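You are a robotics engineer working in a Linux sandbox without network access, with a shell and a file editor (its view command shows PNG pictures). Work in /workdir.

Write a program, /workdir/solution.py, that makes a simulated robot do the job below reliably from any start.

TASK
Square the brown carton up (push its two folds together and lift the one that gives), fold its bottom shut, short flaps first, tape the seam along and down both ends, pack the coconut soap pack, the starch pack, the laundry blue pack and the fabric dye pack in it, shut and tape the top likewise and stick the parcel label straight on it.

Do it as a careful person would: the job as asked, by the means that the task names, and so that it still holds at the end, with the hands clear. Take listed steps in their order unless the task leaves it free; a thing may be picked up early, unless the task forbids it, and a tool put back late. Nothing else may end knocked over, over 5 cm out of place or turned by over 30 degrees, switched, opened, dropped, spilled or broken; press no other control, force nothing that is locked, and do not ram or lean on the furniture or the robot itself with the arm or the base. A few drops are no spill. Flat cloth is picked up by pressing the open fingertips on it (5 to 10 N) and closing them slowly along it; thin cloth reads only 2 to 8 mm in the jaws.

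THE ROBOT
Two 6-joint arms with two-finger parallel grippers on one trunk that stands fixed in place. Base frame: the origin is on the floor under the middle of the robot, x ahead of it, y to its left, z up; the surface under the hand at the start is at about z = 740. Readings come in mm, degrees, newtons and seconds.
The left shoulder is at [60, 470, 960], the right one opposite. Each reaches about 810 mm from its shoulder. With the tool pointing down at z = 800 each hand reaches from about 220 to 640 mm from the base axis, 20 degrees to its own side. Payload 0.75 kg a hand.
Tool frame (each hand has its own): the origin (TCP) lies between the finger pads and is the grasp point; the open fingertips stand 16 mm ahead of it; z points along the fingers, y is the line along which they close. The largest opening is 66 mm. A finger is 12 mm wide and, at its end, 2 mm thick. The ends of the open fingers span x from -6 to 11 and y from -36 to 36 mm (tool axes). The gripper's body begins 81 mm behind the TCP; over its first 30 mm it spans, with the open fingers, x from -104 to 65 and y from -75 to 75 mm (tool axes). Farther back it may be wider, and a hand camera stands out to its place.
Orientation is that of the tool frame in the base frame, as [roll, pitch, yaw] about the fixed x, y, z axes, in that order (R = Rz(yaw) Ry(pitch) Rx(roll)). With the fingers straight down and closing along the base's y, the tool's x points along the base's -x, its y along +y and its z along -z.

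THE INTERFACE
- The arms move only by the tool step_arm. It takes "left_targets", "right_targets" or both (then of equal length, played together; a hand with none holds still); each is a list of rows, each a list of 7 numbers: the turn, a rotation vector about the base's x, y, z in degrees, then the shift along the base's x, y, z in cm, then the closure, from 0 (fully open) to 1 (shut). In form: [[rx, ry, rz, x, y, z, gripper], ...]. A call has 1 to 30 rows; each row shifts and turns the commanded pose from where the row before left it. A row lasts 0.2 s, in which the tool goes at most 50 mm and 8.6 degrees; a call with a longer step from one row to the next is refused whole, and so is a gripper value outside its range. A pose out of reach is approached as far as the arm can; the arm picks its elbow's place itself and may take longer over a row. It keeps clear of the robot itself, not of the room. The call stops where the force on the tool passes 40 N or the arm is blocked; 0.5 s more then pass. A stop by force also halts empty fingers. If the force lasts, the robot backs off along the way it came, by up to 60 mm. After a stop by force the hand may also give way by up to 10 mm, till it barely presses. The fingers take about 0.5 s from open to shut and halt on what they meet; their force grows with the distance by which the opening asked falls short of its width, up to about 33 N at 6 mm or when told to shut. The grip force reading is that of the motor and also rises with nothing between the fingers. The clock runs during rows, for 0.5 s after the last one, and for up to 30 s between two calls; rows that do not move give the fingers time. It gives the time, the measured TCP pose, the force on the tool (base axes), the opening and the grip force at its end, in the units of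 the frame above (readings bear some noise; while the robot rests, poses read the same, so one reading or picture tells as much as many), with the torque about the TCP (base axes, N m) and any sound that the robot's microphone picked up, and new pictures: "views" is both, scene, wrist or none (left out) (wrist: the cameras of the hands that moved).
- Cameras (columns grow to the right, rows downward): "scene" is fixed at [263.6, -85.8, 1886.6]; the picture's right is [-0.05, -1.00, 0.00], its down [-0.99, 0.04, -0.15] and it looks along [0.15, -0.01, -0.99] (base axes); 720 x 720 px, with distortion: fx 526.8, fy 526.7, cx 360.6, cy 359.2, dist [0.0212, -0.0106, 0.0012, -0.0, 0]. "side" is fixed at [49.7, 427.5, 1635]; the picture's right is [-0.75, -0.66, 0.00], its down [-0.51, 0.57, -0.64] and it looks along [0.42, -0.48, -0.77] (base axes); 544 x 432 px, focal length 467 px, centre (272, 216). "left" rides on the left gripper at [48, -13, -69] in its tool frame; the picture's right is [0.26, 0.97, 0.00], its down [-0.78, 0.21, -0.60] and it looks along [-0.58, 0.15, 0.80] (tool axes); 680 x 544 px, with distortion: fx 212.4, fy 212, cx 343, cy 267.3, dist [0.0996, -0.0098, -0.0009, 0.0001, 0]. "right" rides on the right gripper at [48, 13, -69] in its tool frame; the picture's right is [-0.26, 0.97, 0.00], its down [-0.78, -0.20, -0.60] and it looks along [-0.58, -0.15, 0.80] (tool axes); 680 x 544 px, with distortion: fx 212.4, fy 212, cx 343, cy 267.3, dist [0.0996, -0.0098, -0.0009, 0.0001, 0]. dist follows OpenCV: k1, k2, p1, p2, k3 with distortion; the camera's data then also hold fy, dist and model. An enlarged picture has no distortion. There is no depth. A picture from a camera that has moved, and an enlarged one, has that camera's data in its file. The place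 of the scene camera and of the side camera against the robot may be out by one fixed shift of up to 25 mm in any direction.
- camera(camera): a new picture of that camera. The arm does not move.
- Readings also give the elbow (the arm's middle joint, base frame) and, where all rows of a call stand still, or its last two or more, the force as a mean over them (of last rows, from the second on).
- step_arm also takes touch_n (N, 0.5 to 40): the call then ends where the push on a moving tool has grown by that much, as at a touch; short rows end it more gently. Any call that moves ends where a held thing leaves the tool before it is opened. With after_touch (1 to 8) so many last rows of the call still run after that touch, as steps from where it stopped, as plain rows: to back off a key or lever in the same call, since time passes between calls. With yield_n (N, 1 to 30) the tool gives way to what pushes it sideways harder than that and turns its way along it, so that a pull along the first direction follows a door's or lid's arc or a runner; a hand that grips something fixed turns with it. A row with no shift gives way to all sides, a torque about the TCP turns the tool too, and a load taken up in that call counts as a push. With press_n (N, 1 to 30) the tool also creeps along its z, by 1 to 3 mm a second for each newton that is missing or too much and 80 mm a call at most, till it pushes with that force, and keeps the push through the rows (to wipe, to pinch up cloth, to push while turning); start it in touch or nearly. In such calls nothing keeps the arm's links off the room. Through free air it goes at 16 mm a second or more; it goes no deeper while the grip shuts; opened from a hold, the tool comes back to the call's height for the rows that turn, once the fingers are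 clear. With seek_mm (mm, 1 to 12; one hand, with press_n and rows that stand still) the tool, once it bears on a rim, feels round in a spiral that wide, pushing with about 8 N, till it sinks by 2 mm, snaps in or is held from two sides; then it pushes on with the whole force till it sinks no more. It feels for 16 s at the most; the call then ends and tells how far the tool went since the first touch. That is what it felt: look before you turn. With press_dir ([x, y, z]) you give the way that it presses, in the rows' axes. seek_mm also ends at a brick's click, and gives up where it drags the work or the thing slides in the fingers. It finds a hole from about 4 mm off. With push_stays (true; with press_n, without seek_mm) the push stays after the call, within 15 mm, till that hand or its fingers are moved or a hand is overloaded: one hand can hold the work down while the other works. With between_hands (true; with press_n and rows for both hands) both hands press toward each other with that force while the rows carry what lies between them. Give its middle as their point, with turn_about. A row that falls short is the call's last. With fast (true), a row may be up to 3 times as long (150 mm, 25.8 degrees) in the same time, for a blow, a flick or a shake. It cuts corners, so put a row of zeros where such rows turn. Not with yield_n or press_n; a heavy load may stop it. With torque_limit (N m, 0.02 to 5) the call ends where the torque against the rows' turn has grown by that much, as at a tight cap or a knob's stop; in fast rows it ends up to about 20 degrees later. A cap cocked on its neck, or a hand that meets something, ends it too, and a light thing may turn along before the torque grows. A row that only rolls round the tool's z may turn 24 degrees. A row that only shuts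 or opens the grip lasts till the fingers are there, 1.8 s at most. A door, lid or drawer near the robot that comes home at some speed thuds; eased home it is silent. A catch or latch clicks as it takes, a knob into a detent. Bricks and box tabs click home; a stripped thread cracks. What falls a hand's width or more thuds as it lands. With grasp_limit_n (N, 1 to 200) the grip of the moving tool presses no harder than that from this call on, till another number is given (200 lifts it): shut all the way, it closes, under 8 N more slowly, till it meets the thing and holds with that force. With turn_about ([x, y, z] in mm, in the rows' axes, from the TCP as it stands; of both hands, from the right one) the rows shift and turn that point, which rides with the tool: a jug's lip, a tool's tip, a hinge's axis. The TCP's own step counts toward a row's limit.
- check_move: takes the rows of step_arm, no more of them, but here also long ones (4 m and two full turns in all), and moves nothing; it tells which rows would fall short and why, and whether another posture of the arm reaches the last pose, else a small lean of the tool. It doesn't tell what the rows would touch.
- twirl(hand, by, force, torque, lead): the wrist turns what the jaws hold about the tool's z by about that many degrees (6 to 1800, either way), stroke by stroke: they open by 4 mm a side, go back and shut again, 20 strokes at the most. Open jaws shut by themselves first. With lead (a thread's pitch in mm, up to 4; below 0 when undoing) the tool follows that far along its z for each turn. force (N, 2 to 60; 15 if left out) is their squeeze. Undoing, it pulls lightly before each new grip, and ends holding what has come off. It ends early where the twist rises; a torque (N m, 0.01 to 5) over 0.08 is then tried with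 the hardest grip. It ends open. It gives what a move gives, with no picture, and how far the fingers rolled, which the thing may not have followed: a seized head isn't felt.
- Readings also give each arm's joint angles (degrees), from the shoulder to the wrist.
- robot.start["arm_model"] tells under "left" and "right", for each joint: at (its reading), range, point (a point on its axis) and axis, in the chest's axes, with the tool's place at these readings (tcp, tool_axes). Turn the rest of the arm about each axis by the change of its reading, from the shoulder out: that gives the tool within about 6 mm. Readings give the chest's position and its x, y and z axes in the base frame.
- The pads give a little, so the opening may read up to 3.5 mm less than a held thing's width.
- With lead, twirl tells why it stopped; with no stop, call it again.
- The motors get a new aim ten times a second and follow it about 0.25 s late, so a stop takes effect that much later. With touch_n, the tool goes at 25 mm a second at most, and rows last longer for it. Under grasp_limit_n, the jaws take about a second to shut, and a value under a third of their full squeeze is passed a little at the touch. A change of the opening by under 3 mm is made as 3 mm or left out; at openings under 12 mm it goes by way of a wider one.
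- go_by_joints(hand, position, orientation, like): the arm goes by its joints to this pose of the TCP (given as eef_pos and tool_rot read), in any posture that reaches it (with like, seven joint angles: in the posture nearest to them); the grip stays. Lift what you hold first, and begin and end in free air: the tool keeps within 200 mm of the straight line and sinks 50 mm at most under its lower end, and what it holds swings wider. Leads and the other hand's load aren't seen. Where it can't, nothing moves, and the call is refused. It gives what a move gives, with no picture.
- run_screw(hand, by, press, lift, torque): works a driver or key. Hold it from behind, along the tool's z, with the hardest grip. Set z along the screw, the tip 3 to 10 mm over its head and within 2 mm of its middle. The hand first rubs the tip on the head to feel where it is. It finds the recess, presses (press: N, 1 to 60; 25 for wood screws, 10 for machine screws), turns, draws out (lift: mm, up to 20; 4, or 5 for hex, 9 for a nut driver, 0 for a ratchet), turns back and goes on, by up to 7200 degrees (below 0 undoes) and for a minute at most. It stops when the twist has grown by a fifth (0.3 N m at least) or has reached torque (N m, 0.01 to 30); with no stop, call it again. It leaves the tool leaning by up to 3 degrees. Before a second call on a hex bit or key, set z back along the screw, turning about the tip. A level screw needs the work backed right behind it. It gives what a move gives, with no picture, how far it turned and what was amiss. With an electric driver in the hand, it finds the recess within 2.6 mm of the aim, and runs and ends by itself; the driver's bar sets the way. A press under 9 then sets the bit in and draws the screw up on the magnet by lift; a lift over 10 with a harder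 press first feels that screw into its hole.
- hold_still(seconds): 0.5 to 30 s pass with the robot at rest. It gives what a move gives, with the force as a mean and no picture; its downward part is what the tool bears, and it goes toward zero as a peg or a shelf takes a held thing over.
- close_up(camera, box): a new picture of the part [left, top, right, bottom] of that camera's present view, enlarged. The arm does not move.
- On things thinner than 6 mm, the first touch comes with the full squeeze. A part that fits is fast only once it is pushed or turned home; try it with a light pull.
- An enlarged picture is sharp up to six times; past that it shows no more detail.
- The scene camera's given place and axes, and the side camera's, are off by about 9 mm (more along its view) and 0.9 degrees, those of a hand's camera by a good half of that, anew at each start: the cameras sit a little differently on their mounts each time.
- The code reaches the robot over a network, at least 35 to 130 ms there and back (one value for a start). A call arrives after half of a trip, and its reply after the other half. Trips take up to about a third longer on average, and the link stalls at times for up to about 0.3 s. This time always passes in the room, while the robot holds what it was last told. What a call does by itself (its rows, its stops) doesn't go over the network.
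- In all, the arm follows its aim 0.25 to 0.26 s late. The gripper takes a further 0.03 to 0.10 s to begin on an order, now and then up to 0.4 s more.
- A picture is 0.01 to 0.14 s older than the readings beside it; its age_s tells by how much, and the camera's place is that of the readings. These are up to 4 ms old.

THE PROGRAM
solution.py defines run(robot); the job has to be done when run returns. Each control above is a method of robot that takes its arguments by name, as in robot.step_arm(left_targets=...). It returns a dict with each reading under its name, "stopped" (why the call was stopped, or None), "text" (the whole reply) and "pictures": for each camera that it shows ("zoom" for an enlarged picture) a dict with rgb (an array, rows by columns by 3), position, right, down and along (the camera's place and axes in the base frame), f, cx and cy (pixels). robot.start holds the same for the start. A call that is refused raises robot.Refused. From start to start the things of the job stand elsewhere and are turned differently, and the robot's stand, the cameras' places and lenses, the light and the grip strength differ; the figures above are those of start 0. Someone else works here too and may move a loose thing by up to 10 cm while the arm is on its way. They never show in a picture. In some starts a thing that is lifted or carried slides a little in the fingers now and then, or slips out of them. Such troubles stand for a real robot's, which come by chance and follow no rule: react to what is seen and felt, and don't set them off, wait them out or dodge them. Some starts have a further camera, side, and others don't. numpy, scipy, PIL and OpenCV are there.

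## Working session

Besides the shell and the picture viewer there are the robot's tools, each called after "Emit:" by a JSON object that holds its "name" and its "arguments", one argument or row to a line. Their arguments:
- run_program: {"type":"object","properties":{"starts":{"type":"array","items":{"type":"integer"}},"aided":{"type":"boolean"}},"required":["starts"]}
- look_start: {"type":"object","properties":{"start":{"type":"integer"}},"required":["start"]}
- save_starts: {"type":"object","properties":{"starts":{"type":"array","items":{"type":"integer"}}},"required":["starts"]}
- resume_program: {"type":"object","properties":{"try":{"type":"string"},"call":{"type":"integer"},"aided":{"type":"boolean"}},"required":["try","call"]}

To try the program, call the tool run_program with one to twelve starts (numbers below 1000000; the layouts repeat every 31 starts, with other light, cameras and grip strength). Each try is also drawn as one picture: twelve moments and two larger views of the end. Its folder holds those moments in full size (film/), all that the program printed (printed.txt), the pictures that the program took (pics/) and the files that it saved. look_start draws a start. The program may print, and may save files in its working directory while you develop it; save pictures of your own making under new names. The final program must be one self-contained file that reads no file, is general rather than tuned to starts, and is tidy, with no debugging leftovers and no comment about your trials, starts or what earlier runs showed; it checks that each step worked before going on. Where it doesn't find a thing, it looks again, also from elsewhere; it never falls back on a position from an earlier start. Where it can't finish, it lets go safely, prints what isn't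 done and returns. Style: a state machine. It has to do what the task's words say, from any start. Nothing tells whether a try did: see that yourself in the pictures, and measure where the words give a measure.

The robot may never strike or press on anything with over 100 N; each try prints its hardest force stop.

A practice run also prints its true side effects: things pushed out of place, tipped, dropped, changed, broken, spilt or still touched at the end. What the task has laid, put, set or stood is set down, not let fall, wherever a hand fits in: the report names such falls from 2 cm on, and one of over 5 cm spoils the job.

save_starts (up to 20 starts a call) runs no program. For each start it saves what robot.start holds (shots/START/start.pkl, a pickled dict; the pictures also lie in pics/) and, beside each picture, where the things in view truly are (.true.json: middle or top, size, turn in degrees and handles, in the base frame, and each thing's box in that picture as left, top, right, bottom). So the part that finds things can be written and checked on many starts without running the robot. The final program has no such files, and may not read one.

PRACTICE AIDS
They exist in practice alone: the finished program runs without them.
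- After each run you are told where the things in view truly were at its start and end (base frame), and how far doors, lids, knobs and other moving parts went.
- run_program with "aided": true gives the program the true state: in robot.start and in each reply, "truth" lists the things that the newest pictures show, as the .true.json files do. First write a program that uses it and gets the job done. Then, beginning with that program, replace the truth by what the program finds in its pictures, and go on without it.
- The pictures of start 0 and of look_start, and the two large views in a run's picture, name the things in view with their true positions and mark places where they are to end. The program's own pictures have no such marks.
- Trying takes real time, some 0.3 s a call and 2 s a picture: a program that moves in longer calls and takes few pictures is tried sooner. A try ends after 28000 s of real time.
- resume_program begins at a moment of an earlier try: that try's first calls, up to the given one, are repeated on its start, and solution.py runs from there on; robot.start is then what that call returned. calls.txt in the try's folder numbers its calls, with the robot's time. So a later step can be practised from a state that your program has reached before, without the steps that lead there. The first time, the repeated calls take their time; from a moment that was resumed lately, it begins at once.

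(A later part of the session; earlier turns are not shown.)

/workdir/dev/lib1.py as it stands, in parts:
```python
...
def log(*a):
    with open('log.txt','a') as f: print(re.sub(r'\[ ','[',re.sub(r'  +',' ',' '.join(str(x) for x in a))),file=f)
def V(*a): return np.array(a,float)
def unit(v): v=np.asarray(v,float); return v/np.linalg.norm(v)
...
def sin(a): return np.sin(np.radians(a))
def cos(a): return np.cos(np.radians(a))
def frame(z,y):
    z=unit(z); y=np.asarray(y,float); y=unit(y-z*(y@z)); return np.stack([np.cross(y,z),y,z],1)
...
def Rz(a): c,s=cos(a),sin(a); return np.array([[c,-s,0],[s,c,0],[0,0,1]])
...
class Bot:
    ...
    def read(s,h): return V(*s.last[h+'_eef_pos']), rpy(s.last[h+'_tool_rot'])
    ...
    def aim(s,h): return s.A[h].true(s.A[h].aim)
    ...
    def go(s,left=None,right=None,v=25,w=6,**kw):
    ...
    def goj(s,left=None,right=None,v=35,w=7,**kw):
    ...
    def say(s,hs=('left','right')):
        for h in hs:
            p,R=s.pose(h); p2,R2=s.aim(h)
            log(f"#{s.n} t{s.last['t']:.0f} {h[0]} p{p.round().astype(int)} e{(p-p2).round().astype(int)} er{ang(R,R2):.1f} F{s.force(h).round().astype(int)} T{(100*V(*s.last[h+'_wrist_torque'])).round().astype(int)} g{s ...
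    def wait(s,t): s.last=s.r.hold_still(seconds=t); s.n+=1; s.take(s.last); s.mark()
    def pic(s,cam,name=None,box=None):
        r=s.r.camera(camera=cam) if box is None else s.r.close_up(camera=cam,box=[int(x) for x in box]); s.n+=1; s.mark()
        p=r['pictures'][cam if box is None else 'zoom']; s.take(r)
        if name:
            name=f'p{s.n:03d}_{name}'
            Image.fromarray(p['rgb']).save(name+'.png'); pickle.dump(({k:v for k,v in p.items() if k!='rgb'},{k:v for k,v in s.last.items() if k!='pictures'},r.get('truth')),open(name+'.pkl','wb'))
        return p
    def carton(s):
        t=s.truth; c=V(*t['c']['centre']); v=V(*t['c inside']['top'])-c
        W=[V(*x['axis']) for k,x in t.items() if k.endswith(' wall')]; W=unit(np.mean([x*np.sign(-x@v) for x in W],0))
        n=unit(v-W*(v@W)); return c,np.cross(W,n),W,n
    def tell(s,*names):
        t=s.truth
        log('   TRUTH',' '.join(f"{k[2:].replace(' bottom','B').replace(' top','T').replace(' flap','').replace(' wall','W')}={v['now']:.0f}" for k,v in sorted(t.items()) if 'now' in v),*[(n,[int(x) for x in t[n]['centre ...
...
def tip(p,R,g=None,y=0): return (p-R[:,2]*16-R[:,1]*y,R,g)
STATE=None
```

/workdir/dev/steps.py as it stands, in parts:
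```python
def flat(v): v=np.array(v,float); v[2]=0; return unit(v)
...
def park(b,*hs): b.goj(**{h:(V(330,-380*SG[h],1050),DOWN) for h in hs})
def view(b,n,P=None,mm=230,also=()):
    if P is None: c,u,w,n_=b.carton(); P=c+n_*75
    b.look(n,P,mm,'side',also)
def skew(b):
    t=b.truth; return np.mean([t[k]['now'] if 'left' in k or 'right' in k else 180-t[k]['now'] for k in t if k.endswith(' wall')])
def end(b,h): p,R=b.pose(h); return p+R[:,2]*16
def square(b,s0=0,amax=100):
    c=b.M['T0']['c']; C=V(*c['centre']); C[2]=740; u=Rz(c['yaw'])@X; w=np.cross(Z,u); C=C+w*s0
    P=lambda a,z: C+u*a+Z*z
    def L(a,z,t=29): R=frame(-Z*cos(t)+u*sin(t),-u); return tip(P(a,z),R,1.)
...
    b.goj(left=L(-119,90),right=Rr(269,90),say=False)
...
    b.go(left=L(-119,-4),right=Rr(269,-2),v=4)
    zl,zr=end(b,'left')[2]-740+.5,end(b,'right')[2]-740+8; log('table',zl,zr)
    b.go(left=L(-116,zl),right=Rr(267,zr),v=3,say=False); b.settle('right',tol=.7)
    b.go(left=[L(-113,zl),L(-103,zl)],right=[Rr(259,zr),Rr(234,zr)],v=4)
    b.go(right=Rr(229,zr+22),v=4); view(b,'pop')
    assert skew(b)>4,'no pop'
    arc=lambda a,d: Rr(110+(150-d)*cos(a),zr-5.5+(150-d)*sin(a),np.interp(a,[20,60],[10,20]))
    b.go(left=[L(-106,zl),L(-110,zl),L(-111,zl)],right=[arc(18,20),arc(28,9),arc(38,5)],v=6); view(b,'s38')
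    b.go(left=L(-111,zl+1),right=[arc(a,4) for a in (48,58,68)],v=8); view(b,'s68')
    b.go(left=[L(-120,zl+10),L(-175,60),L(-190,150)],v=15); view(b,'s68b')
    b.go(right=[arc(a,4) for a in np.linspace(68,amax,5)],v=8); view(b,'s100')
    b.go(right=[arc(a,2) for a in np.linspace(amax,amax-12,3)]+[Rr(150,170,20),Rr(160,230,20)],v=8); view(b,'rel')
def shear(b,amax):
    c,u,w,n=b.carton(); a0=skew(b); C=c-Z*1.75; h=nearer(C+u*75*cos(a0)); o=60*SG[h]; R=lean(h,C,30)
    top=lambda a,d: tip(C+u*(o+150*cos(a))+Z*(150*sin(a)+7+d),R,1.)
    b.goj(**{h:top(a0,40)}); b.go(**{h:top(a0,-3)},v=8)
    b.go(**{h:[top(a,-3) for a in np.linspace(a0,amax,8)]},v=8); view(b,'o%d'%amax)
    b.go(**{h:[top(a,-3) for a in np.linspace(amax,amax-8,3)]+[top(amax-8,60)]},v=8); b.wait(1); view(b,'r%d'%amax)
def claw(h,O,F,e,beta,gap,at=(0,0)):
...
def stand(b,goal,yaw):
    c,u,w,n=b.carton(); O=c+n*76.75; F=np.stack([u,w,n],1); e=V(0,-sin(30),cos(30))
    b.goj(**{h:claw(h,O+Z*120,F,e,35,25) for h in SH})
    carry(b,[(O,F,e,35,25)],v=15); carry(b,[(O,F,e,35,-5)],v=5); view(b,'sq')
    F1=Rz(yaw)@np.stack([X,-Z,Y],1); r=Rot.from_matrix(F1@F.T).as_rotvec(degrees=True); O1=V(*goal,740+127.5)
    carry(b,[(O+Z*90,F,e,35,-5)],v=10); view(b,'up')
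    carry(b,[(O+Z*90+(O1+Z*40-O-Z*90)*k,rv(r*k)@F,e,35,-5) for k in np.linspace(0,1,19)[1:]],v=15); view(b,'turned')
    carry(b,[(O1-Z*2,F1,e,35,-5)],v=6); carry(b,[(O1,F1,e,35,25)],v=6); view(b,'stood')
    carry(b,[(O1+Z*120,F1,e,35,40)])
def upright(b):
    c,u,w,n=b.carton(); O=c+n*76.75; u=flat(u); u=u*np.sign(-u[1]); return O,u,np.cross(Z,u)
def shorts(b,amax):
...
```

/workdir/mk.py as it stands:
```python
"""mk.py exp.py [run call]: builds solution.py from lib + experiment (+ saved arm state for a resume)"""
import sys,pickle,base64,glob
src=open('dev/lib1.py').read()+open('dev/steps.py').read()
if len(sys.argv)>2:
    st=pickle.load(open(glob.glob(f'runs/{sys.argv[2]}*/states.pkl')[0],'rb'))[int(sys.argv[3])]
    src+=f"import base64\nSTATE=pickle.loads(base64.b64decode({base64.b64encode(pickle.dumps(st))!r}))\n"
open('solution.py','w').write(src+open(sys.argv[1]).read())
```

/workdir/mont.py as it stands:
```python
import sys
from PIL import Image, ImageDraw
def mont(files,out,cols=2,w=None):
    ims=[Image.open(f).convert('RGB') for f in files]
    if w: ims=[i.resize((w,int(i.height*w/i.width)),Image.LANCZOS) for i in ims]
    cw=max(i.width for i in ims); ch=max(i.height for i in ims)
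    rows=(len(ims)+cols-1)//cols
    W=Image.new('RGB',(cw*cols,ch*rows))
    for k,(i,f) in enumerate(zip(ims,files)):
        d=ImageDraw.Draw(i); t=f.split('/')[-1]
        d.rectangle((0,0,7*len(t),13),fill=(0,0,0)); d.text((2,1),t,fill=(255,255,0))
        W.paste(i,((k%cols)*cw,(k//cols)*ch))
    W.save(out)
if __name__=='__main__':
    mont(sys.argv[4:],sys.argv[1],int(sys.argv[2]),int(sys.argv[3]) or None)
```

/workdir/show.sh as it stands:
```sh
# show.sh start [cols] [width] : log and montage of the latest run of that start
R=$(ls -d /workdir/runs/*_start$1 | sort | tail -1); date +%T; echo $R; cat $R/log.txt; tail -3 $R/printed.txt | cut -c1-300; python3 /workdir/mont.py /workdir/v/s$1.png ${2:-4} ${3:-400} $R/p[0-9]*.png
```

View /workdir/v/s15.png

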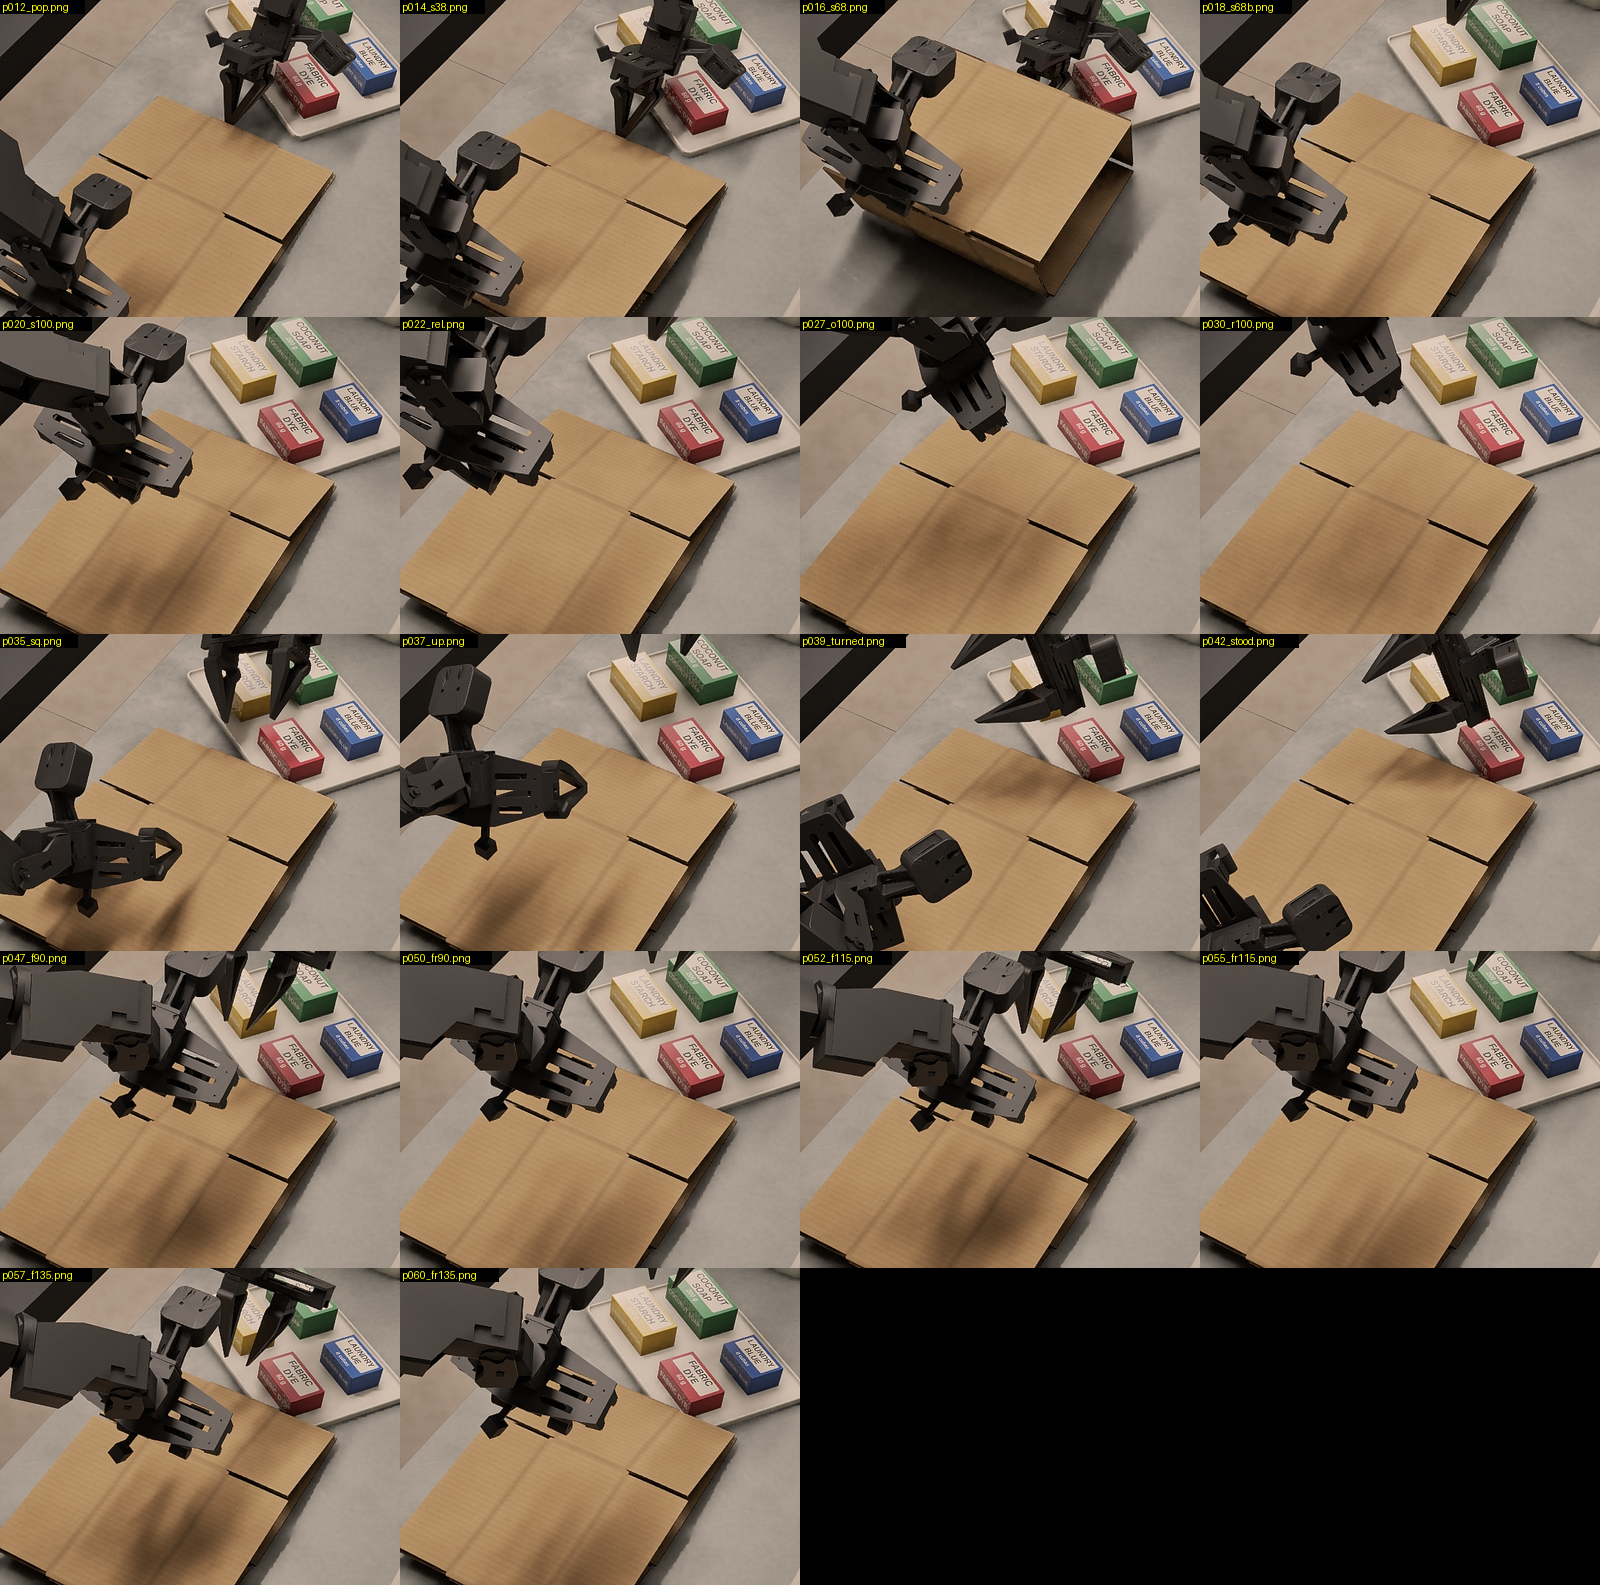

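```bash
cd /workdir && grep '^#' runs/017_start0/log.txt | grep ' r ' | cut -c1-90; python3 - <<'E'
s=open('dev/steps.py').read()
a=s.index('def square(b,'); z=s.index('def shear(')
new='''def square(b,s0=0,amax=100,skip=None):
    c=b.M['T0']['c']; C=V(*c['centre']); C[2]=740; u=Rz(c['yaw'])@X; w=np.cross(Z,u); C=C+w*s0
    P=lambda a,z: C+u*a+Z*z
    def L(a,z,t=29): R=frame(-Z*cos(t)+u*sin(t),-u); return tip(P(a,z),R,1.)
    def Rr(a,z,t=10): R=frame(-Z*cos(t)-u*sin(t),-w); return tip(P(a,z)+R[:,0]*6,R,.8)
    arc=lambda a,d: Rr(110+(150-d)*cos(a),z0+3.5+(150-d)*sin(a),np.interp(a,[20,60],[10,20]))
    if skip: zl,z0=skip
    else:
        b.goj(left=L(-119,90),right=Rr(269,90),say=False)
        b.go(left=L(-119,8),right=Rr(269,9),v=12,say=False)
        b.go(left=L(-119,-4),right=Rr(269,-2),v=4,say=False)
        zl,z0=end(b,'left')[2]-740+.5,end(b,'right')[2]-740; zr=z0+7.5; log('table',V(zl,z0))
        for i in range(4):
            b.go(left=L(-116,zl),right=[Rr(268,zr+4),Rr(268,zr)],v=4,say=False); b.go(right=Rr(261,zr),v=3,say=False)
            e=end(b,'right')[2]-740+1-z0-8.3; log('height',round(e,1))
            if abs(e)<1.3: break
            zr-=e*.8; b.go(right=Rr(268,zr),say=False)
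        b.go(left=[L(-113,zl),L(-103,zl)],right=[Rr(259,zr),Rr(234,zr)],v=4)
        b.go(right=Rr(229,zr+22),v=4,say=False); view(b,'pop')
        assert skew(b)>4,'no pop'
        b.go(left=[L(-104,zl),L(-106,zl),L(-108,zl)],right=[arc(18,24),arc(28,15),arc(38,9)],v=6); b.pic('right'); b.tell()
        b.go(left=L(-110,zl),right=[arc(a,5) for a in (48,58,68)],v=8); b.pic('right'); b.tell()
    def guard(a):
        h=np.interp(a,[68,78,88,100],[0,10,22,36]); return L(-114+h*cos(a)/sin(a),zl+h,np.interp(a,[68,78,88,100],[29,35,42,50]))
    for A in ((73,78),(83,88),(94,amax)):
        b.go(left=[guard(a) for a in A],right=[arc(a,4) for a in A],v=6); view(b,'s%d'%A[1])
    b.go(right=[arc(a,2) for a in np.linspace(amax,amax-12,3)]+[Rr(125,175,20),Rr(140,230,20)],v=8,say=False); view(b,'rel')
    b.go(left=[L(-140,60,50),L(-170,150,40)],v=15,say=False); view(b,'free')
    assert skew(b)>70
'''
open('dev/steps.py','w').write(s[:a]+new+s[z:])
E
cat > dev/e9.py <<'E'
def run(robot):
    b=Bot(robot,STATE); st=b.M['start']
    try:
        square(b,{0:30,4:-20,15:-20}[st],skip=STATE and (2.9,0)); park(b,'left','right'); b.pic('scene')
        stand(b,{0:(380,-180),4:(380,-30),15:(380,-60)}[st],-90)
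        assert b.truth['c']['tilt']>80
        shorts(b,(90,115,135))
    except AssertionError as e: log('ERR',e)
E
python3 mk.py dev/e9.py 017_start15 16; head -20 runs/017_start15/calls.txt | cut -c1-100 | tail -7
```

```text
#5 t10 r p[392 -338 757] e[-2 0 4] er0.4 F[-9 -6 26] T[-37 29 1] g12.2 q[17 26 121 16 32 -
#7 t12 r p[393 -335 764] e[-1 1 0] er0.3 F[-2 -2 -7] T[-3 -30 5] g12.9 q[17 25 121 16 33 -
#8 t13 r p[395 -335 765] e[2 1 1] er0.5 F[9 3 -6] T[-6 28 7] g12.9 q[17 24 121 16 33 -79]
#9 t14 r p[392 -336 763] e[-2 0 -1] er0.4 F[8 2 -7] T[5 -10 -3] g12.9 q[17 24 121 16 33 -8
#10 t16 r p[400 -321 761] e[1 -17 -4] er1.8 F[-14 -23 11] T[5 -39 -25] g12.9 q[20 27 118 1
#11 t18 r p[400 -299 786] e[1 0 -1] er0.2 F[-2 -2 -8] T[9 -27 -9] g12.9 q[22 23 116 13 38 
14 20.9 s close_up
15 24.2 s step_arm
16 24.3 s close_up
17 27.6 s step_arm
18 27.6 s close_up
19 30.9 s step_arm
20 30.9 s close_up
```

Emit:
{"name": "resume_program", "arguments": {
  "try": "017_start15",
  "call": 16,
  "aided": true
}}

```text
start 15: the program ran to its end; ended at 37 s after 10 calls; force stops 0; side effects: none; picture: runs/018_start15/film.png
truly, at the start (base frame, mm): brown carton middle [446.0, -10.0, 742.0], turned -90.0 degrees; coconut soap pack middle [427.0, 347.0, 762.0], turned -34.0 degrees; brown carton inside top [401.0, -10.0, 818.0], turned -90.0 degrees; starch pack middle [377.0, 274.0, 761.0], turned -34.0 degrees; laundry blue pack middle [533.0, 274.0, 759.0], turned -34.0 degrees; fabric dye pack middle [483.0, 202.0, 758.0], turned -34.0 degrees; parcel label middle [420.0, -522.0, 815.0], turned -90.0 degrees; brown carton back bottom flap middle [357.0, -160.0, 751.0], turned to 0.0 degrees (shut 90.0, open 0.0); brown carton back wall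 middle [446.0, -160.0, 751.0], turned to 178.0 degrees (shut 90.0, open 0.0); brown carton front bottom flap middle [357.0, -10.0, 742.0], turned to 0.0 degrees (shut 90.0, open 0.0); brown carton left bottom flap middle [361.0, 25.0, 748.0], turned to 0.0 degrees (shut 90.0, open 0.0); goods tray middle [455.0, 274.0, 745.0], turned -124.0 degrees; brown carton left wall middle [446.0, 25.0, 748.0], turned to 2.0 degrees (shut 90.0, open 0.0); brown carton back top flap middle [535.0, -160.0, 751.0], turned to 0.0 degrees (shut 90.0, open 0.0); brown carton front top flap middle [535.0, -10.0, 742.0], turned to 0.0 degrees (shut 90.0, open 0.0); brown carton left top flap middle [531.0, 25.0, 748.0], turned to 0.0 degrees (shut 90.0, open 0.0)
truly, at the end (base frame, mm): brown carton middle [447.0, 4.0, 742.0], turned -90.0 degrees; coconut soap pack middle [427.0, 347.0, 762.0], turned -34.0 degrees; brown carton inside top [403.0, 4.0, 818.0], turned -90.0 degrees; starch pack middle [377.0, 274.0, 761.0], turned -34.0 degrees; laundry blue pack middle [533.0, 274.0, 759.0], turned -34.0 degrees; fabric dye pack middle [483.0, 202.0, 758.0], turned -34.0 degrees; parcel label middle [420.0, -522.0, 815.0], turned -90.0 degrees; brown carton back wall middle [448.0, -111.0, 841.0], turned to 140.3 degrees (shut 90.0, open 0.0); brown carton left wall middle [447.0, 58.0, 793.0], turned to 39.7 degrees (shut 90.0, open 0.0); brown carton back bottom flap middle [359.0, -111.0, 841.0], turned to 0.0 degrees (shut 90.0, open 0.0); brown carton left bottom flap middle [362.0, 57.0, 793.0], turned to 0.0 degrees (shut 90.0, open 0.0); brown carton left top flap middle [532.0, 58.0, 793.0], turned to 0.0 degrees (shut 90.0, open 0.0); brown carton back top flap middle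 [537.0, -110.0, 841.0], turned to 0.0 degrees (shut 90.0, open 0.0); goods tray middle [455.0, 274.0, 745.0], turned -124.0 degrees; brown carton right wall middle [448.0, -165.0, 790.0], turned to 39.7 degrees (shut 90.0, open 0.0); brown carton right bottom flap middle [363.0, -165.0, 790.0], turned to -0.0 degrees (shut 90.0, open 0.0)
truly, parts that move: brown carton back bottom flap turns from 90 (shut) to 0 (open) degrees: 0 at the start, 0 to 0 on the way, 0 at the end; brown carton back wall turns from 90 (shut) to 0 (open) degrees: 178 at the start, 83 to 178 on the way, 140.3 at the end; brown carton front bottom flap turns from 90 (shut) to 0 (open) degrees: 0 at the start, 0 to 0.1 on the way, 0.1 at the end; brown carton left bottom flap turns from 90 (shut) to 0 (open) degrees: 0 at the start, 0 to 0 on the way, 0 at the end; brown carton left wall turns from 90 (shut) to 0 (open) degrees: 2 at the start, 2 to 97 on the way, 39.7 at the end; brown carton back top flap turns from 90 (shut) to 0 (open) degrees: 0 at the start, 0 to 0 on the way, 0 at the end; brown carton front top flap turns from 90 (shut) to 0 (open) degrees: 0 at the start, 0 to 0 on the way, 0 at the end; brown carton left top flap turns from 90 (shut) to 0 (open) degrees: 0 at the start, 0 to 0 on the way, 0 at the end
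```

```bash
cd /workdir && sh show.sh 15 4 400 | cut -c1-120 | sed 's/ T\[[^]]*\]//; s/ q\[.*//'
```

```text
16:59:22
/workdir/runs/018_start15
#17 t26 l p[425 115 760] e[-1 4 -6] er0.8 F[10 -5 -10] g0.0
#17 t26 r p[429 -165 901] e[3 -3 1] er0.6 F[-10 -9 1] g13.3
 TRUTH backB=0 backW=104 frontB=0 leftB=0 leftT=0 leftW=76 rightB=-0 rightT=-0 rightW=76 ('c', [449, -7, 745], -88.0, 1)
#19 t28 l p[426 117 772] e[0 3 -4] er0.6 F[9 -5 -10] g0.0
#19 t28 r p[429 -138 906] e[3 -2 4] er0.5 F[-10 -9 2] g13.3
 TRUTH backB=0 backW=91 frontB=0 leftB=0 leftT=0 leftW=89 rightB=-0 rightT=-0 rightW=89 ('c', [448, -6, 751], -88.0, 5)
#21 t30 l p[426 125 787] e[0 2 -2] er0.2 F[9 -4 -10] g0.0
#21 t30 r p[429 -106 906] e[3 -1 6] er0.8 F[-10 -9 4] g13.3
 TRUTH backB=0 backW=83 frontB=0 leftB=0 leftT=0 leftW=97 rightB=-0 rightT=-0 rightW=97 ('c', [448, -7, 742], -88.0, 0)
 TRUTH backB=0 backT=0 backW=140 frontB=0 frontT=0 leftB=0 leftT=0 leftW=40 ('c', [447, 4, 742], -90.0, 0)
 TRUTH backB=0 backT=0 backW=140 leftB=0 leftT=0 leftW=40 rightB=-0 rightW=40 ('c', [447, 4, 742], -90.0, 0)
ERR 
```

View /workdir/v/s15.png

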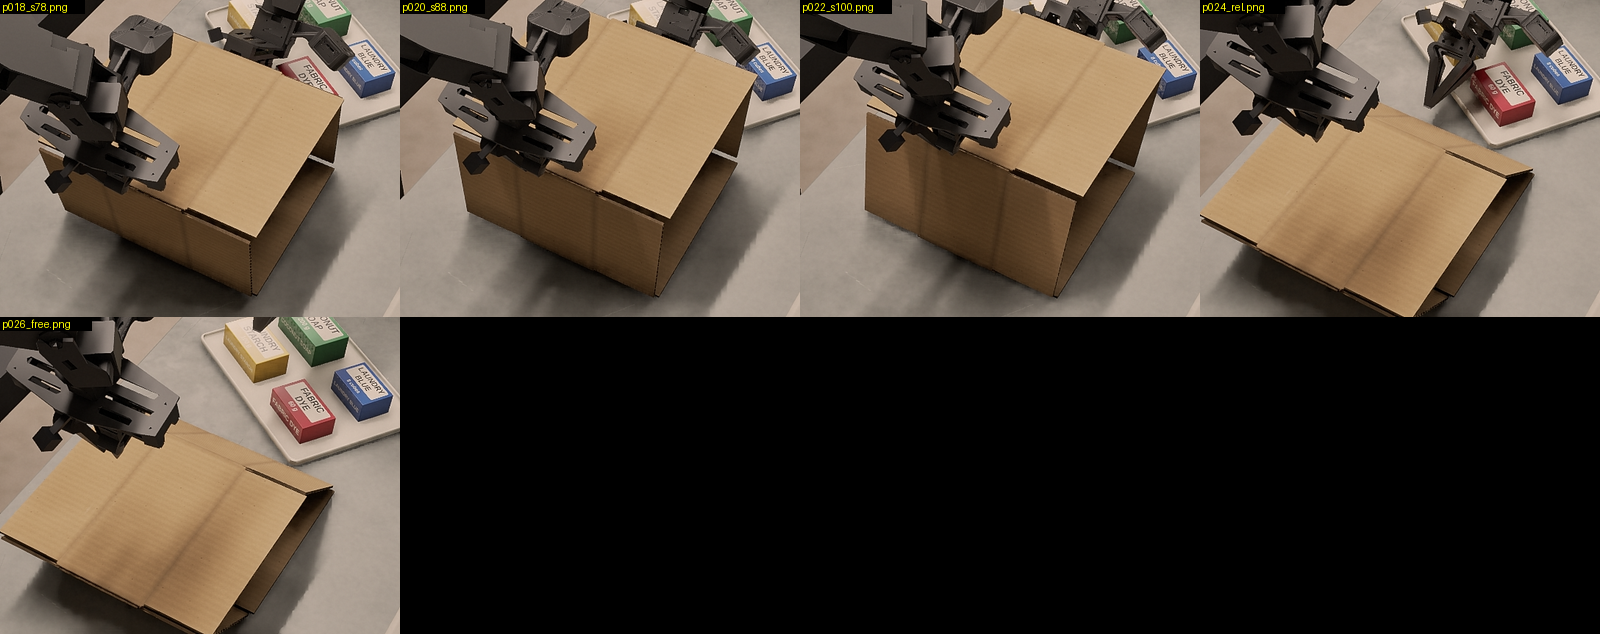

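```bash
cd /workdir
sed -i 's/ T{(100\*V(\*s.last\[h+._wrist_torque.\])).round().astype(int)}//; s/ q{s.q(h).round().astype(int)}"/"/' dev/lib1.py; grep -n 'er{ang' dev/lib1.py | cut -c1-220
cat > dev/e12.py <<'E'
def run(robot):
    b=Bot(robot,STATE); u=-Y
    mv=lambda h,d: (b.aim(h)[0]+d,b.aim(h)[1])
    b.go(left=mv('left',u*110),right=mv('right',u*110),v=8); b.pic('right'); b.tell()
    p,R=b.aim('right'); a0=skew(b); arc=lambda a: (p+u*148*(cos(a)-cos(a0))+Z*148*(sin(a)-sin(a0)),R)
    b.go(left=[mv('left',-u*30+Z*10),mv('left',-u*120+Z*130)],right=[arc(a0+6),arc(a0+12)],v=12); b.pic('right'); b.tell()
    b.go(left=mv('left',-u*100+Z*100),say=False)
    b.go(right=[arc(a) for a in np.linspace(a0+12,140,5)],v=8); view(b,'o140')
    b.go(right=[arc(a) for a in np.linspace(140,85,8)],v=8); b.pic('right'); b.tell()
    b.go(right=[(arc(60)[0]+Z*15,R),(arc(40)[0]+Z*120,R)],v=8); view(b,'f140'); b.wait(15); b.pic('scene'); b.tell()
    try:
        for am in (150,165):
            assert skew(b)>72
            shear(b,am)
    except AssertionError as e: log('ERR',e)
E
python3 - <<'E'
s=open('/workdir/dev/steps.py').read()
s=s.replace("np.linspace(amax,amax-8,3)]+[top(amax-8,60)]","np.linspace(amax,90,8)]+[top(85,60)]")
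open('/workdir/dev/steps.py','w').write(s)
E
python3 mk.py dev/e12.py 018_start15 22; tail -7 runs/018_start15/calls.txt
```

```text
161:            log(f"#{s.n} t{s.last['t']:.0f} {h[0]} p{p.round().astype(int)} e{(p-p2).round().astype(int)} er{ang(R,R2):.1f} F{s.force(h).round().astype(int)} g{s.last[h+'_grip_width']}")
20 28.2 s close_up
21 30.1 s step_arm
22 30.1 s close_up
23 34.2 s step_arm
24 34.3 s close_up
25 36.8 s step_arm
26 36.8 s close_up
```

Emit:
{"name": "resume_program", "arguments": {
  "try": "018_start15",
  "call": 22,
  "aided": true
}}

```text
start 15: the program crashed; ended at 68 s after 13 calls; force stops 0; side effects: none; picture: runs/019_start15/film.png
truly, at the start (base frame, mm): brown carton middle [446.0, -10.0, 742.0], turned -90.0 degrees; coconut soap pack middle [427.0, 347.0, 762.0], turned -34.0 degrees; brown carton inside top [401.0, -10.0, 818.0], turned -90.0 degrees; starch pack middle [377.0, 274.0, 761.0], turned -34.0 degrees; laundry blue pack middle [533.0, 274.0, 759.0], turned -34.0 degrees; fabric dye pack middle [483.0, 202.0, 758.0], turned -34.0 degrees; parcel label middle [420.0, -522.0, 815.0], turned -90.0 degrees; brown carton back bottom flap middle [357.0, -160.0, 751.0], turned to 0.0 degrees (shut 90.0, open 0.0); brown carton back wall middle [446.0, -160.0, 751.0], turned to 178.0 degrees (shut 90.0, open 0.0); brown carton front bottom flap middle [357.0, -10.0, 742.0], turned to 0.0 degrees (shut 90.0, open 0.0); brown carton left bottom flap middle [361.0, 25.0, 748.0], turned to 0.0 degrees (shut 90.0, open 0.0); goods tray middle [455.0, 274.0, 745.0], turned -124.0 degrees; brown carton left wall middle [446.0, 25.0, 748.0], turned to 2.0 degrees (shut 90.0, open 0.0); brown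 carton back top flap middle [535.0, -160.0, 751.0], turned to 0.0 degrees (shut 90.0, open 0.0); brown carton front top flap middle [535.0, -10.0, 742.0], turned to 0.0 degrees (shut 90.0, open 0.0); brown carton left top flap middle [531.0, 25.0, 748.0], turned to 0.0 degrees (shut 90.0, open 0.0)
truly, at the end (base frame, mm): brown carton middle [454.0, -106.0, 742.0], turned -90.0 degrees; coconut soap pack middle [427.0, 347.0, 762.0], turned -34.0 degrees; starch pack middle [377.0, 274.0, 761.0], turned -34.0 degrees; laundry blue pack middle [533.0, 274.0, 759.0], turned -34.0 degrees; fabric dye pack middle [483.0, 202.0, 758.0], turned -34.0 degrees; parcel label middle [420.0, -522.0, 815.0], turned -90.0 degrees; brown carton right wall middle [453.0, -227.0, 818.0], turned to 83.0 degrees (shut 90.0, open 0.0); brown carton right bottom flap middle [368.0, -226.0, 818.0], turned to -0.0 degrees (shut 90.0, open 0.0); blue tape gun middle [450.0, -369.0, 769.0], turned 0.0 degrees; brown carton right top flap middle [538.0, -227.0, 818.0], turned to -0.0 degrees (shut 90.0, open 0.0); brown carton back wall middle [454.0, -124.0, 894.0], turned to 97.0 degrees (shut 90.0, open 0.0); brown carton back bottom flap middle [365.0, -123.0, 894.0], turned to 0.0 degrees (shut 90.0, open 0.0); brown carton back top flap middle [543.0, -124.0, 894.0], turned to 0.0 degrees (shut 90.0, open 0.0); label feeder middle [446.0, -522.0, 777.0], turned -90.0 degrees; goods tray middle [455.0, 274.0, 745.0], turned -124.0 degrees; brown carton left wall middle [454.0, -3.0, 818.0], turned to 83.0 degrees (shut 90.0, open 0.0)
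truly, parts that move: brown carton back bottom flap turns from 90 (shut) to 0 (open) degrees: 0 at the start, 0 to 0 on the way, 0 at the end; brown carton back wall turns from 90 (shut) to 0 (open) degrees: 178 at the start, 45 to 178 on the way, 97 at the end; brown carton front bottom flap turns from 90 (shut) to 0 (open) degrees: 0 at the start, 0 to 0.2 on the way, 0.2 at the end; brown carton left bottom flap turns from 90 (shut) to 0 (open) degrees: 0 at the start, 0 to 0 on the way, 0 at the end; brown carton left wall turns from 90 (shut) to 0 (open) degrees: 2 at the start, 2 to 135 on the way, 83 at the end; brown carton back top flap turns from 90 (shut) to 0 (open) degrees: 0 at the start, 0 to 0 on the way, 0 at the end; brown carton front top flap turns from 90 (shut) to 0 (open) degrees: 0 at the start, 0 to 0 on the way, 0 at the end; brown carton left top flap turns from 90 (shut) to 0 (open) degrees: 0 at the start, 0 to 0 on the way, 0 at the end
Traceback (most recent call last):
  File "solution.py", line 277, in run
    shear(b,am)
    ~~~~~^^^^^^
  File "solution.py", line 230, in shear
    c,u,w,n=b.carton(); a0=skew(b); C=c-Z*1.75; h=nearer(C+u*75*cos(a0)); o=60*SG[h]; R=lean(h,C,30)
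            ~~~~~~~~^^
  File "solution.py", line 171, in carton
    t=s.truth; c=V(*t['c']['centre']); v=V(*t['c inside']['top'])-c
                                            ~^^^^^^^^^^^^
KeyError: 'c inside'
```

```bash
cd /workdir && sh show.sh 15 4 400 | cut -c1-140
```

```text
17:01:52
/workdir/runs/019_start15
#23 t34 l p[429 16 786] e[3 3 -3] er0.5 F[-8 13 6] g0.0
#23 t34 r p[428 -217 907] e[2 -1 6] er1.1 F[11 5 3] g13.3
 TRUTH backB=0 backW=84 frontB=0 leftB=0 leftT=0 leftW=96 rightB=-0 rightT=-0 rightW=96 ('c', [450, -116, 742], -89.0, 0)
#25 t37 l p[426 134 918] e[0 1 -2] er0.5 F[12 -7 -5] g0.0
#25 t37 r p[428 -183 900] e[2 2 6] er1.2 F[-11 -5 4] g13.3
 TRUTH backB=0 backT=0 backW=70 frontB=0 leftB=0 leftW=110 rightB=-0 rightT=-0 rightW=110 ('c', [450, -116, 742], -90.0, 0)
#28 t42 r p[433 -119 866] e[7 0 17] er2.1 F[-10 -12 16] g13.6
 TRUTH backB=0 backT=0 backW=45 frontB=0 frontT=0 leftW=135 rightB=-0 rightT=-0 rightW=135 ('c', [456, -107, 742], -90.0, 0)
#30 t47 r p[426 -245 900] e[0 0 -1] er0.4 F[12 6 -4] g13.3
 TRUTH backB=0 backT=0 backW=97 frontB=0 frontT=0 rightB=-0 rightT=-0 rightW=83 ('c', [454, -106, 742], -90.0, 0)
#32 t52 r p[426 -346 968] e[0 -1 0] er0.3 F[0 1 -6] g13.3
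 TRUTH backB=0 backT=0 backW=97 leftW=83 rightB=-0 rightT=-0 rightW=83 ('c', [454, -106, 742], -90.0, 0)
 TRUTH backB=0 backT=0 backW=97 leftW=83 rightB=-0 rightT=-0 rightW=83 ('c', [454, -106, 742], -90.0, 0)
    t=s.truth; c=V(*t['c']['centre']); v=V(*t['c inside']['top'])-c
                                            ~^^^^^^^^^^^^
KeyError: 'c inside'
```

View /workdir/v/s15.png

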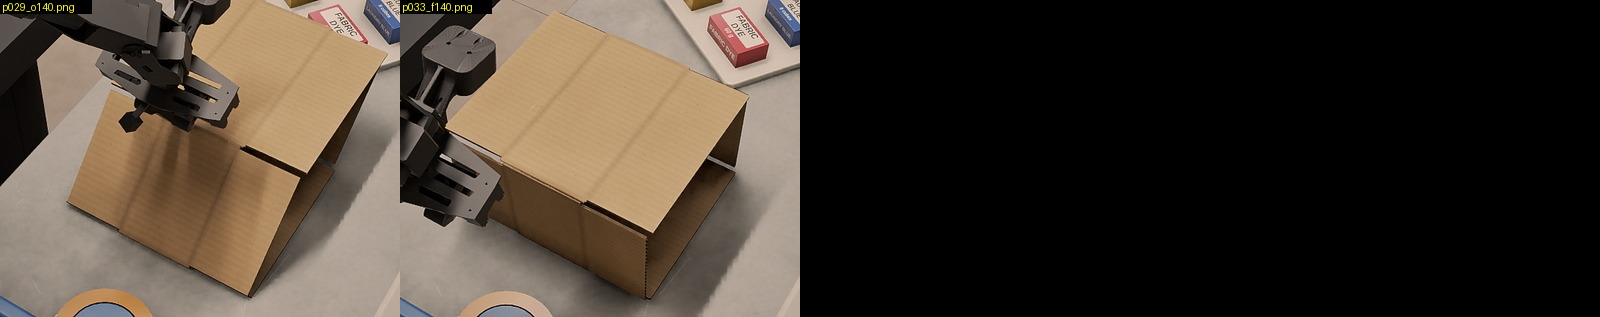

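```bash
cd /workdir
python3 - <<'E'
s=open('dev/lib1.py').read()
a=s.index('    def carton(s):'); z=s.index('    def tell(')
s=s[:a]+'''    def carton(s):
        t=s.truth; c=V(*t['c']['centre'])
        W=-unit(np.mean([x['axis'] for k,x in t.items() if k.endswith(' wall')],0))
        u=unit(np.mean([V(*t['c '+k+' flap']['axis'])*g for k,g in (('front top',1),('front bottom',-1),('back top',-1),('back bottom',1)) if 'c '+k+' flap' in t],0))
        u=unit(u-W*(u@W)); return c,u,W,np.cross(u,W)
'''+s[z:]
open('dev/lib1.py','w').write(s)
s=open('dev/steps.py').read()
s=s.replace("c,u,w,n=b.carton(); O=c+n*76.75; F=","c,u,w,n=b.carton(); O=c+n*76.75+u*75*cos(skew(b)); F=")
s=s.replace("c,u,w,n=b.carton(); O=c+n*76.75; u=flat(u)","c,u,w,n=b.carton(); O=c+n*76.75+u*75*cos(skew(b)); u=flat(u)")
open('dev/steps.py','w').write(s)
E
cat > dev/e9.py <<'E'
def run(robot):
    b=Bot(robot,STATE); st=b.M['start']
    try:
        park(b,'left','right'); b.pic('scene'); log(b.carton())
        stand(b,{0:(380,-180),4:(380,-30),15:(400,-60)}[st],-90)
        assert b.truth['c']['tilt']>80
        shorts(b,(90,115,135))
    except AssertionError as e: log('ERR',e)
E
python3 mk.py dev/e9.py 019_start15 35; tail -3 runs/019_start15/calls.txt
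```

```text
33 51.9 s close_up
34 67.5 s hold_still
35 67.6 s camera
```

Emit:
{"name": "resume_program", "arguments": {
  "try": "019_start15",
  "call": 35,
  "aided": true
}}

```text
start 15: the program ran to its end; ended at 93 s after 14 calls; force stops 0; side effects: none; picture: runs/020_start15/film.png
truly, at the start (base frame, mm): brown carton middle [446.0, -10.0, 742.0], turned -90.0 degrees; coconut soap pack middle [427.0, 347.0, 762.0], turned -34.0 degrees; brown carton inside top [401.0, -10.0, 818.0], turned -90.0 degrees; starch pack middle [377.0, 274.0, 761.0], turned -34.0 degrees; laundry blue pack middle [533.0, 274.0, 759.0], turned -34.0 degrees; fabric dye pack middle [483.0, 202.0, 758.0], turned -34.0 degrees; parcel label middle [420.0, -522.0, 815.0], turned -90.0 degrees; brown carton back bottom flap middle [357.0, -160.0, 751.0], turned to 0.0 degrees (shut 90.0, open 0.0); brown carton back wall middle [446.0, -160.0, 751.0], turned to 178.0 degrees (shut 90.0, open 0.0); brown carton front bottom flap middle [357.0, -10.0, 742.0], turned to 0.0 degrees (shut 90.0, open 0.0); brown carton left bottom flap middle [361.0, 25.0, 748.0], turned to 0.0 degrees (shut 90.0, open 0.0); goods tray middle [455.0, 274.0, 745.0], turned -124.0 degrees; brown carton left wall middle [446.0, 25.0, 748.0], turned to 2.0 degrees (shut 90.0, open 0.0); brown carton back top flap middle [535.0, -160.0, 751.0], turned to 0.0 degrees (shut 90.0, open 0.0); brown carton front top flap middle [535.0, -10.0, 742.0], turned to 0.0 degrees (shut 90.0, open 0.0); brown carton left top flap middle [531.0, 25.0, 748.0], turned to 0.0 degrees (shut 90.0, open 0.0)
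truly, at the end (base frame, mm): brown carton middle [421.0, 16.0, 742.0], turned -94.0 degrees; coconut soap pack middle [427.0, 347.0, 762.0], turned -34.0 degrees; brown carton inside top [376.0, 19.0, 818.0], turned -94.0 degrees; starch pack middle [377.0, 274.0, 761.0], turned -34.0 degrees; laundry blue pack middle [533.0, 274.0, 759.0], turned -34.0 degrees; fabric dye pack middle [483.0, 202.0, 758.0], turned -34.0 degrees; parcel label middle [420.0, -522.0, 815.0], turned -90.0 degrees; brown carton left wall middle [426.0, 82.0, 805.0], turned to 52.9 degrees (shut 90.0, open 0.0); brown carton left bottom flap middle [341.0, 88.0, 805.0], turned to 0.0 degrees (shut 90.0, open 0.0); brown carton back wall middle [414.0, -74.0, 865.0], turned to 127.1 degrees (shut 90.0, open 0.0); brown carton right wall middle [410.0, -141.0, 802.0], turned to 52.9 degrees (shut 90.0, open 0.0); brown carton left top flap middle [510.0, 76.0, 805.0], turned to 0.0 degrees (shut 90.0, open 0.0); brown carton back top flap middle [503.0, -81.0, 865.0], turned to 0.0 degrees (shut 90.0, open 0.0); brown carton back bottom flap middle [326.0, -68.0, 865.0], turned to 0.0 degrees (shut 90.0, open 0.0); brown carton right top flap middle [494.0, -147.0, 802.0], turned to -0.0 degrees (shut 90.0, open 0.0); brown carton right bottom flap middle [325.0, -134.0, 802.0], turned to -0.0 degrees (shut 90.0, open 0.0)
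truly, parts that move: brown carton back bottom flap turns from 90 (shut) to 0 (open) degrees: 0 at the start, 0 to 0 on the way, 0 at the end; brown carton back wall turns from 90 (shut) to 0 (open) degrees: 178 at the start, 45 to 178 on the way, 127.1 at the end; brown carton front bottom flap turns from 90 (shut) to 0 (open) degrees: 0 at the start, 0 to 0.2 on the way, 0.1 at the end; brown carton left bottom flap turns from 90 (shut) to 0 (open) degrees: 0 at the start, 0 to 0 on the way, 0 at the end; brown carton left wall turns from 90 (shut) to 0 (open) degrees: 2 at the start, 2 to 135 on the way, 52.9 at the end; brown carton back top flap turns from 90 (shut) to 0 (open) degrees: 0 at the start, 0 to 0 on the way, 0 at the end; brown carton front top flap turns from 90 (shut) to 0 (open) degrees: 0 at the start, 0 to 0 on the way, 0 at the end; brown carton left top flap turns from 90 (shut) to 0 (open) degrees: 0 at the start, 0 to 0 on the way, 0 at the end
```

```bash
cd /workdir && sh show.sh 15 4 400 | cut -c1-140
```

```text
17:04:32
/workdir/runs/020_start15
#36 t71 l p[329 378 1052] e[-1 -2 2] er0.3 F[9 -2 3] g0.0
#36 t71 r p[330 -380 1050] e[0 0 0] er0.2 F[10 3 2] g13.3
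(array([454., -106., 742.]), array([0., -1., 0.]), array([1., -0., -0.]), array([0., 0., 1.]))
#38 t76 l p[450 40 949] e[1 0 1] er0.3 F[-6 6 1] g66.0
#38 t76 r p[448 -272 947] e[-1 -2 -1] er0.9 F[1 2 4] g65.7
#39 t79 l p[448 39 829] e[0 -1 0] er0.4 F[-6 6 4] g66.0
#39 t79 r p[449 -272 830] e[1 -2 2] er0.4 F[-8 0 6] g65.7
#40 t81 l p[451 13 825] e[2 3 -4] er0.6 F[-7 11 3] g66.0
#40 t81 r p[451 -244 828] e[3 -4 -1] er1.1 F[-9 -7 4] g65.7
 TRUTH backB=0 backW=98 leftB=0 leftT=0 leftW=82 rightB=-0 rightT=-0 rightW=82 ('c', [457, -109, 746], -87.0, 2)
#42 t83 l p[451 11 918] e[3 1 -1] er0.4 F[0 2 -6] g66.0
#42 t83 r p[449 -242 918] e[1 -2 -1] er0.7 F[0 -2 -9] g65.7
 TRUTH backB=0 backT=0 backW=106 leftB=0 leftT=0 leftW=74 rightB=-0 rightT=-0 rightW=74 ('c', [451, -96, 755], -90.0, 7)
#44 t88 l p[411 65 915] e[1 0 2] er0.2 F[-11 6 3] g66.0
#44 t88 r p[411 -185 917] e[2 0 4] er0.4 F[-12 -5 5] g65.4
 TRUTH backB=0 backT=0 backW=124 frontB=0 leftB=0 leftT=0 leftW=56 rightB=-0 rightT=-0 rightW=56 ('c', [425, -27, 742], -96.0, 0)
#46 t90 l p[412 65 873] e[2 0 2] er0.2 F[-11 6 4] g66.0
#46 t90 r p[411 -184 875] e[1 1 4] er0.8 F[-8 -4 6] g65.7
#47 t92 l p[410 94 872] e[0 -1 -1] er0.2 F[12 -8 -7] g66.0
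#47 t92 r p[410 -216 874] e[0 -1 1] er0.3 F[13 4 -8] g65.7
 TRUTH backB=0 backT=0 backW=140 leftB=0 leftT=0 leftW=40 rightB=-0 rightT=-0 rightW=40 ('c', [421, 15, 751], -94.0, 5)
#49 t93 l p[411 109 993] e[1 -1 -1] er0.3 F[0 -2 -5] g66.0
#49 t93 r p[409 -231 993] e[-1 -1 0] er0.3 F[0 0 -7] g65.7
ERR 
```

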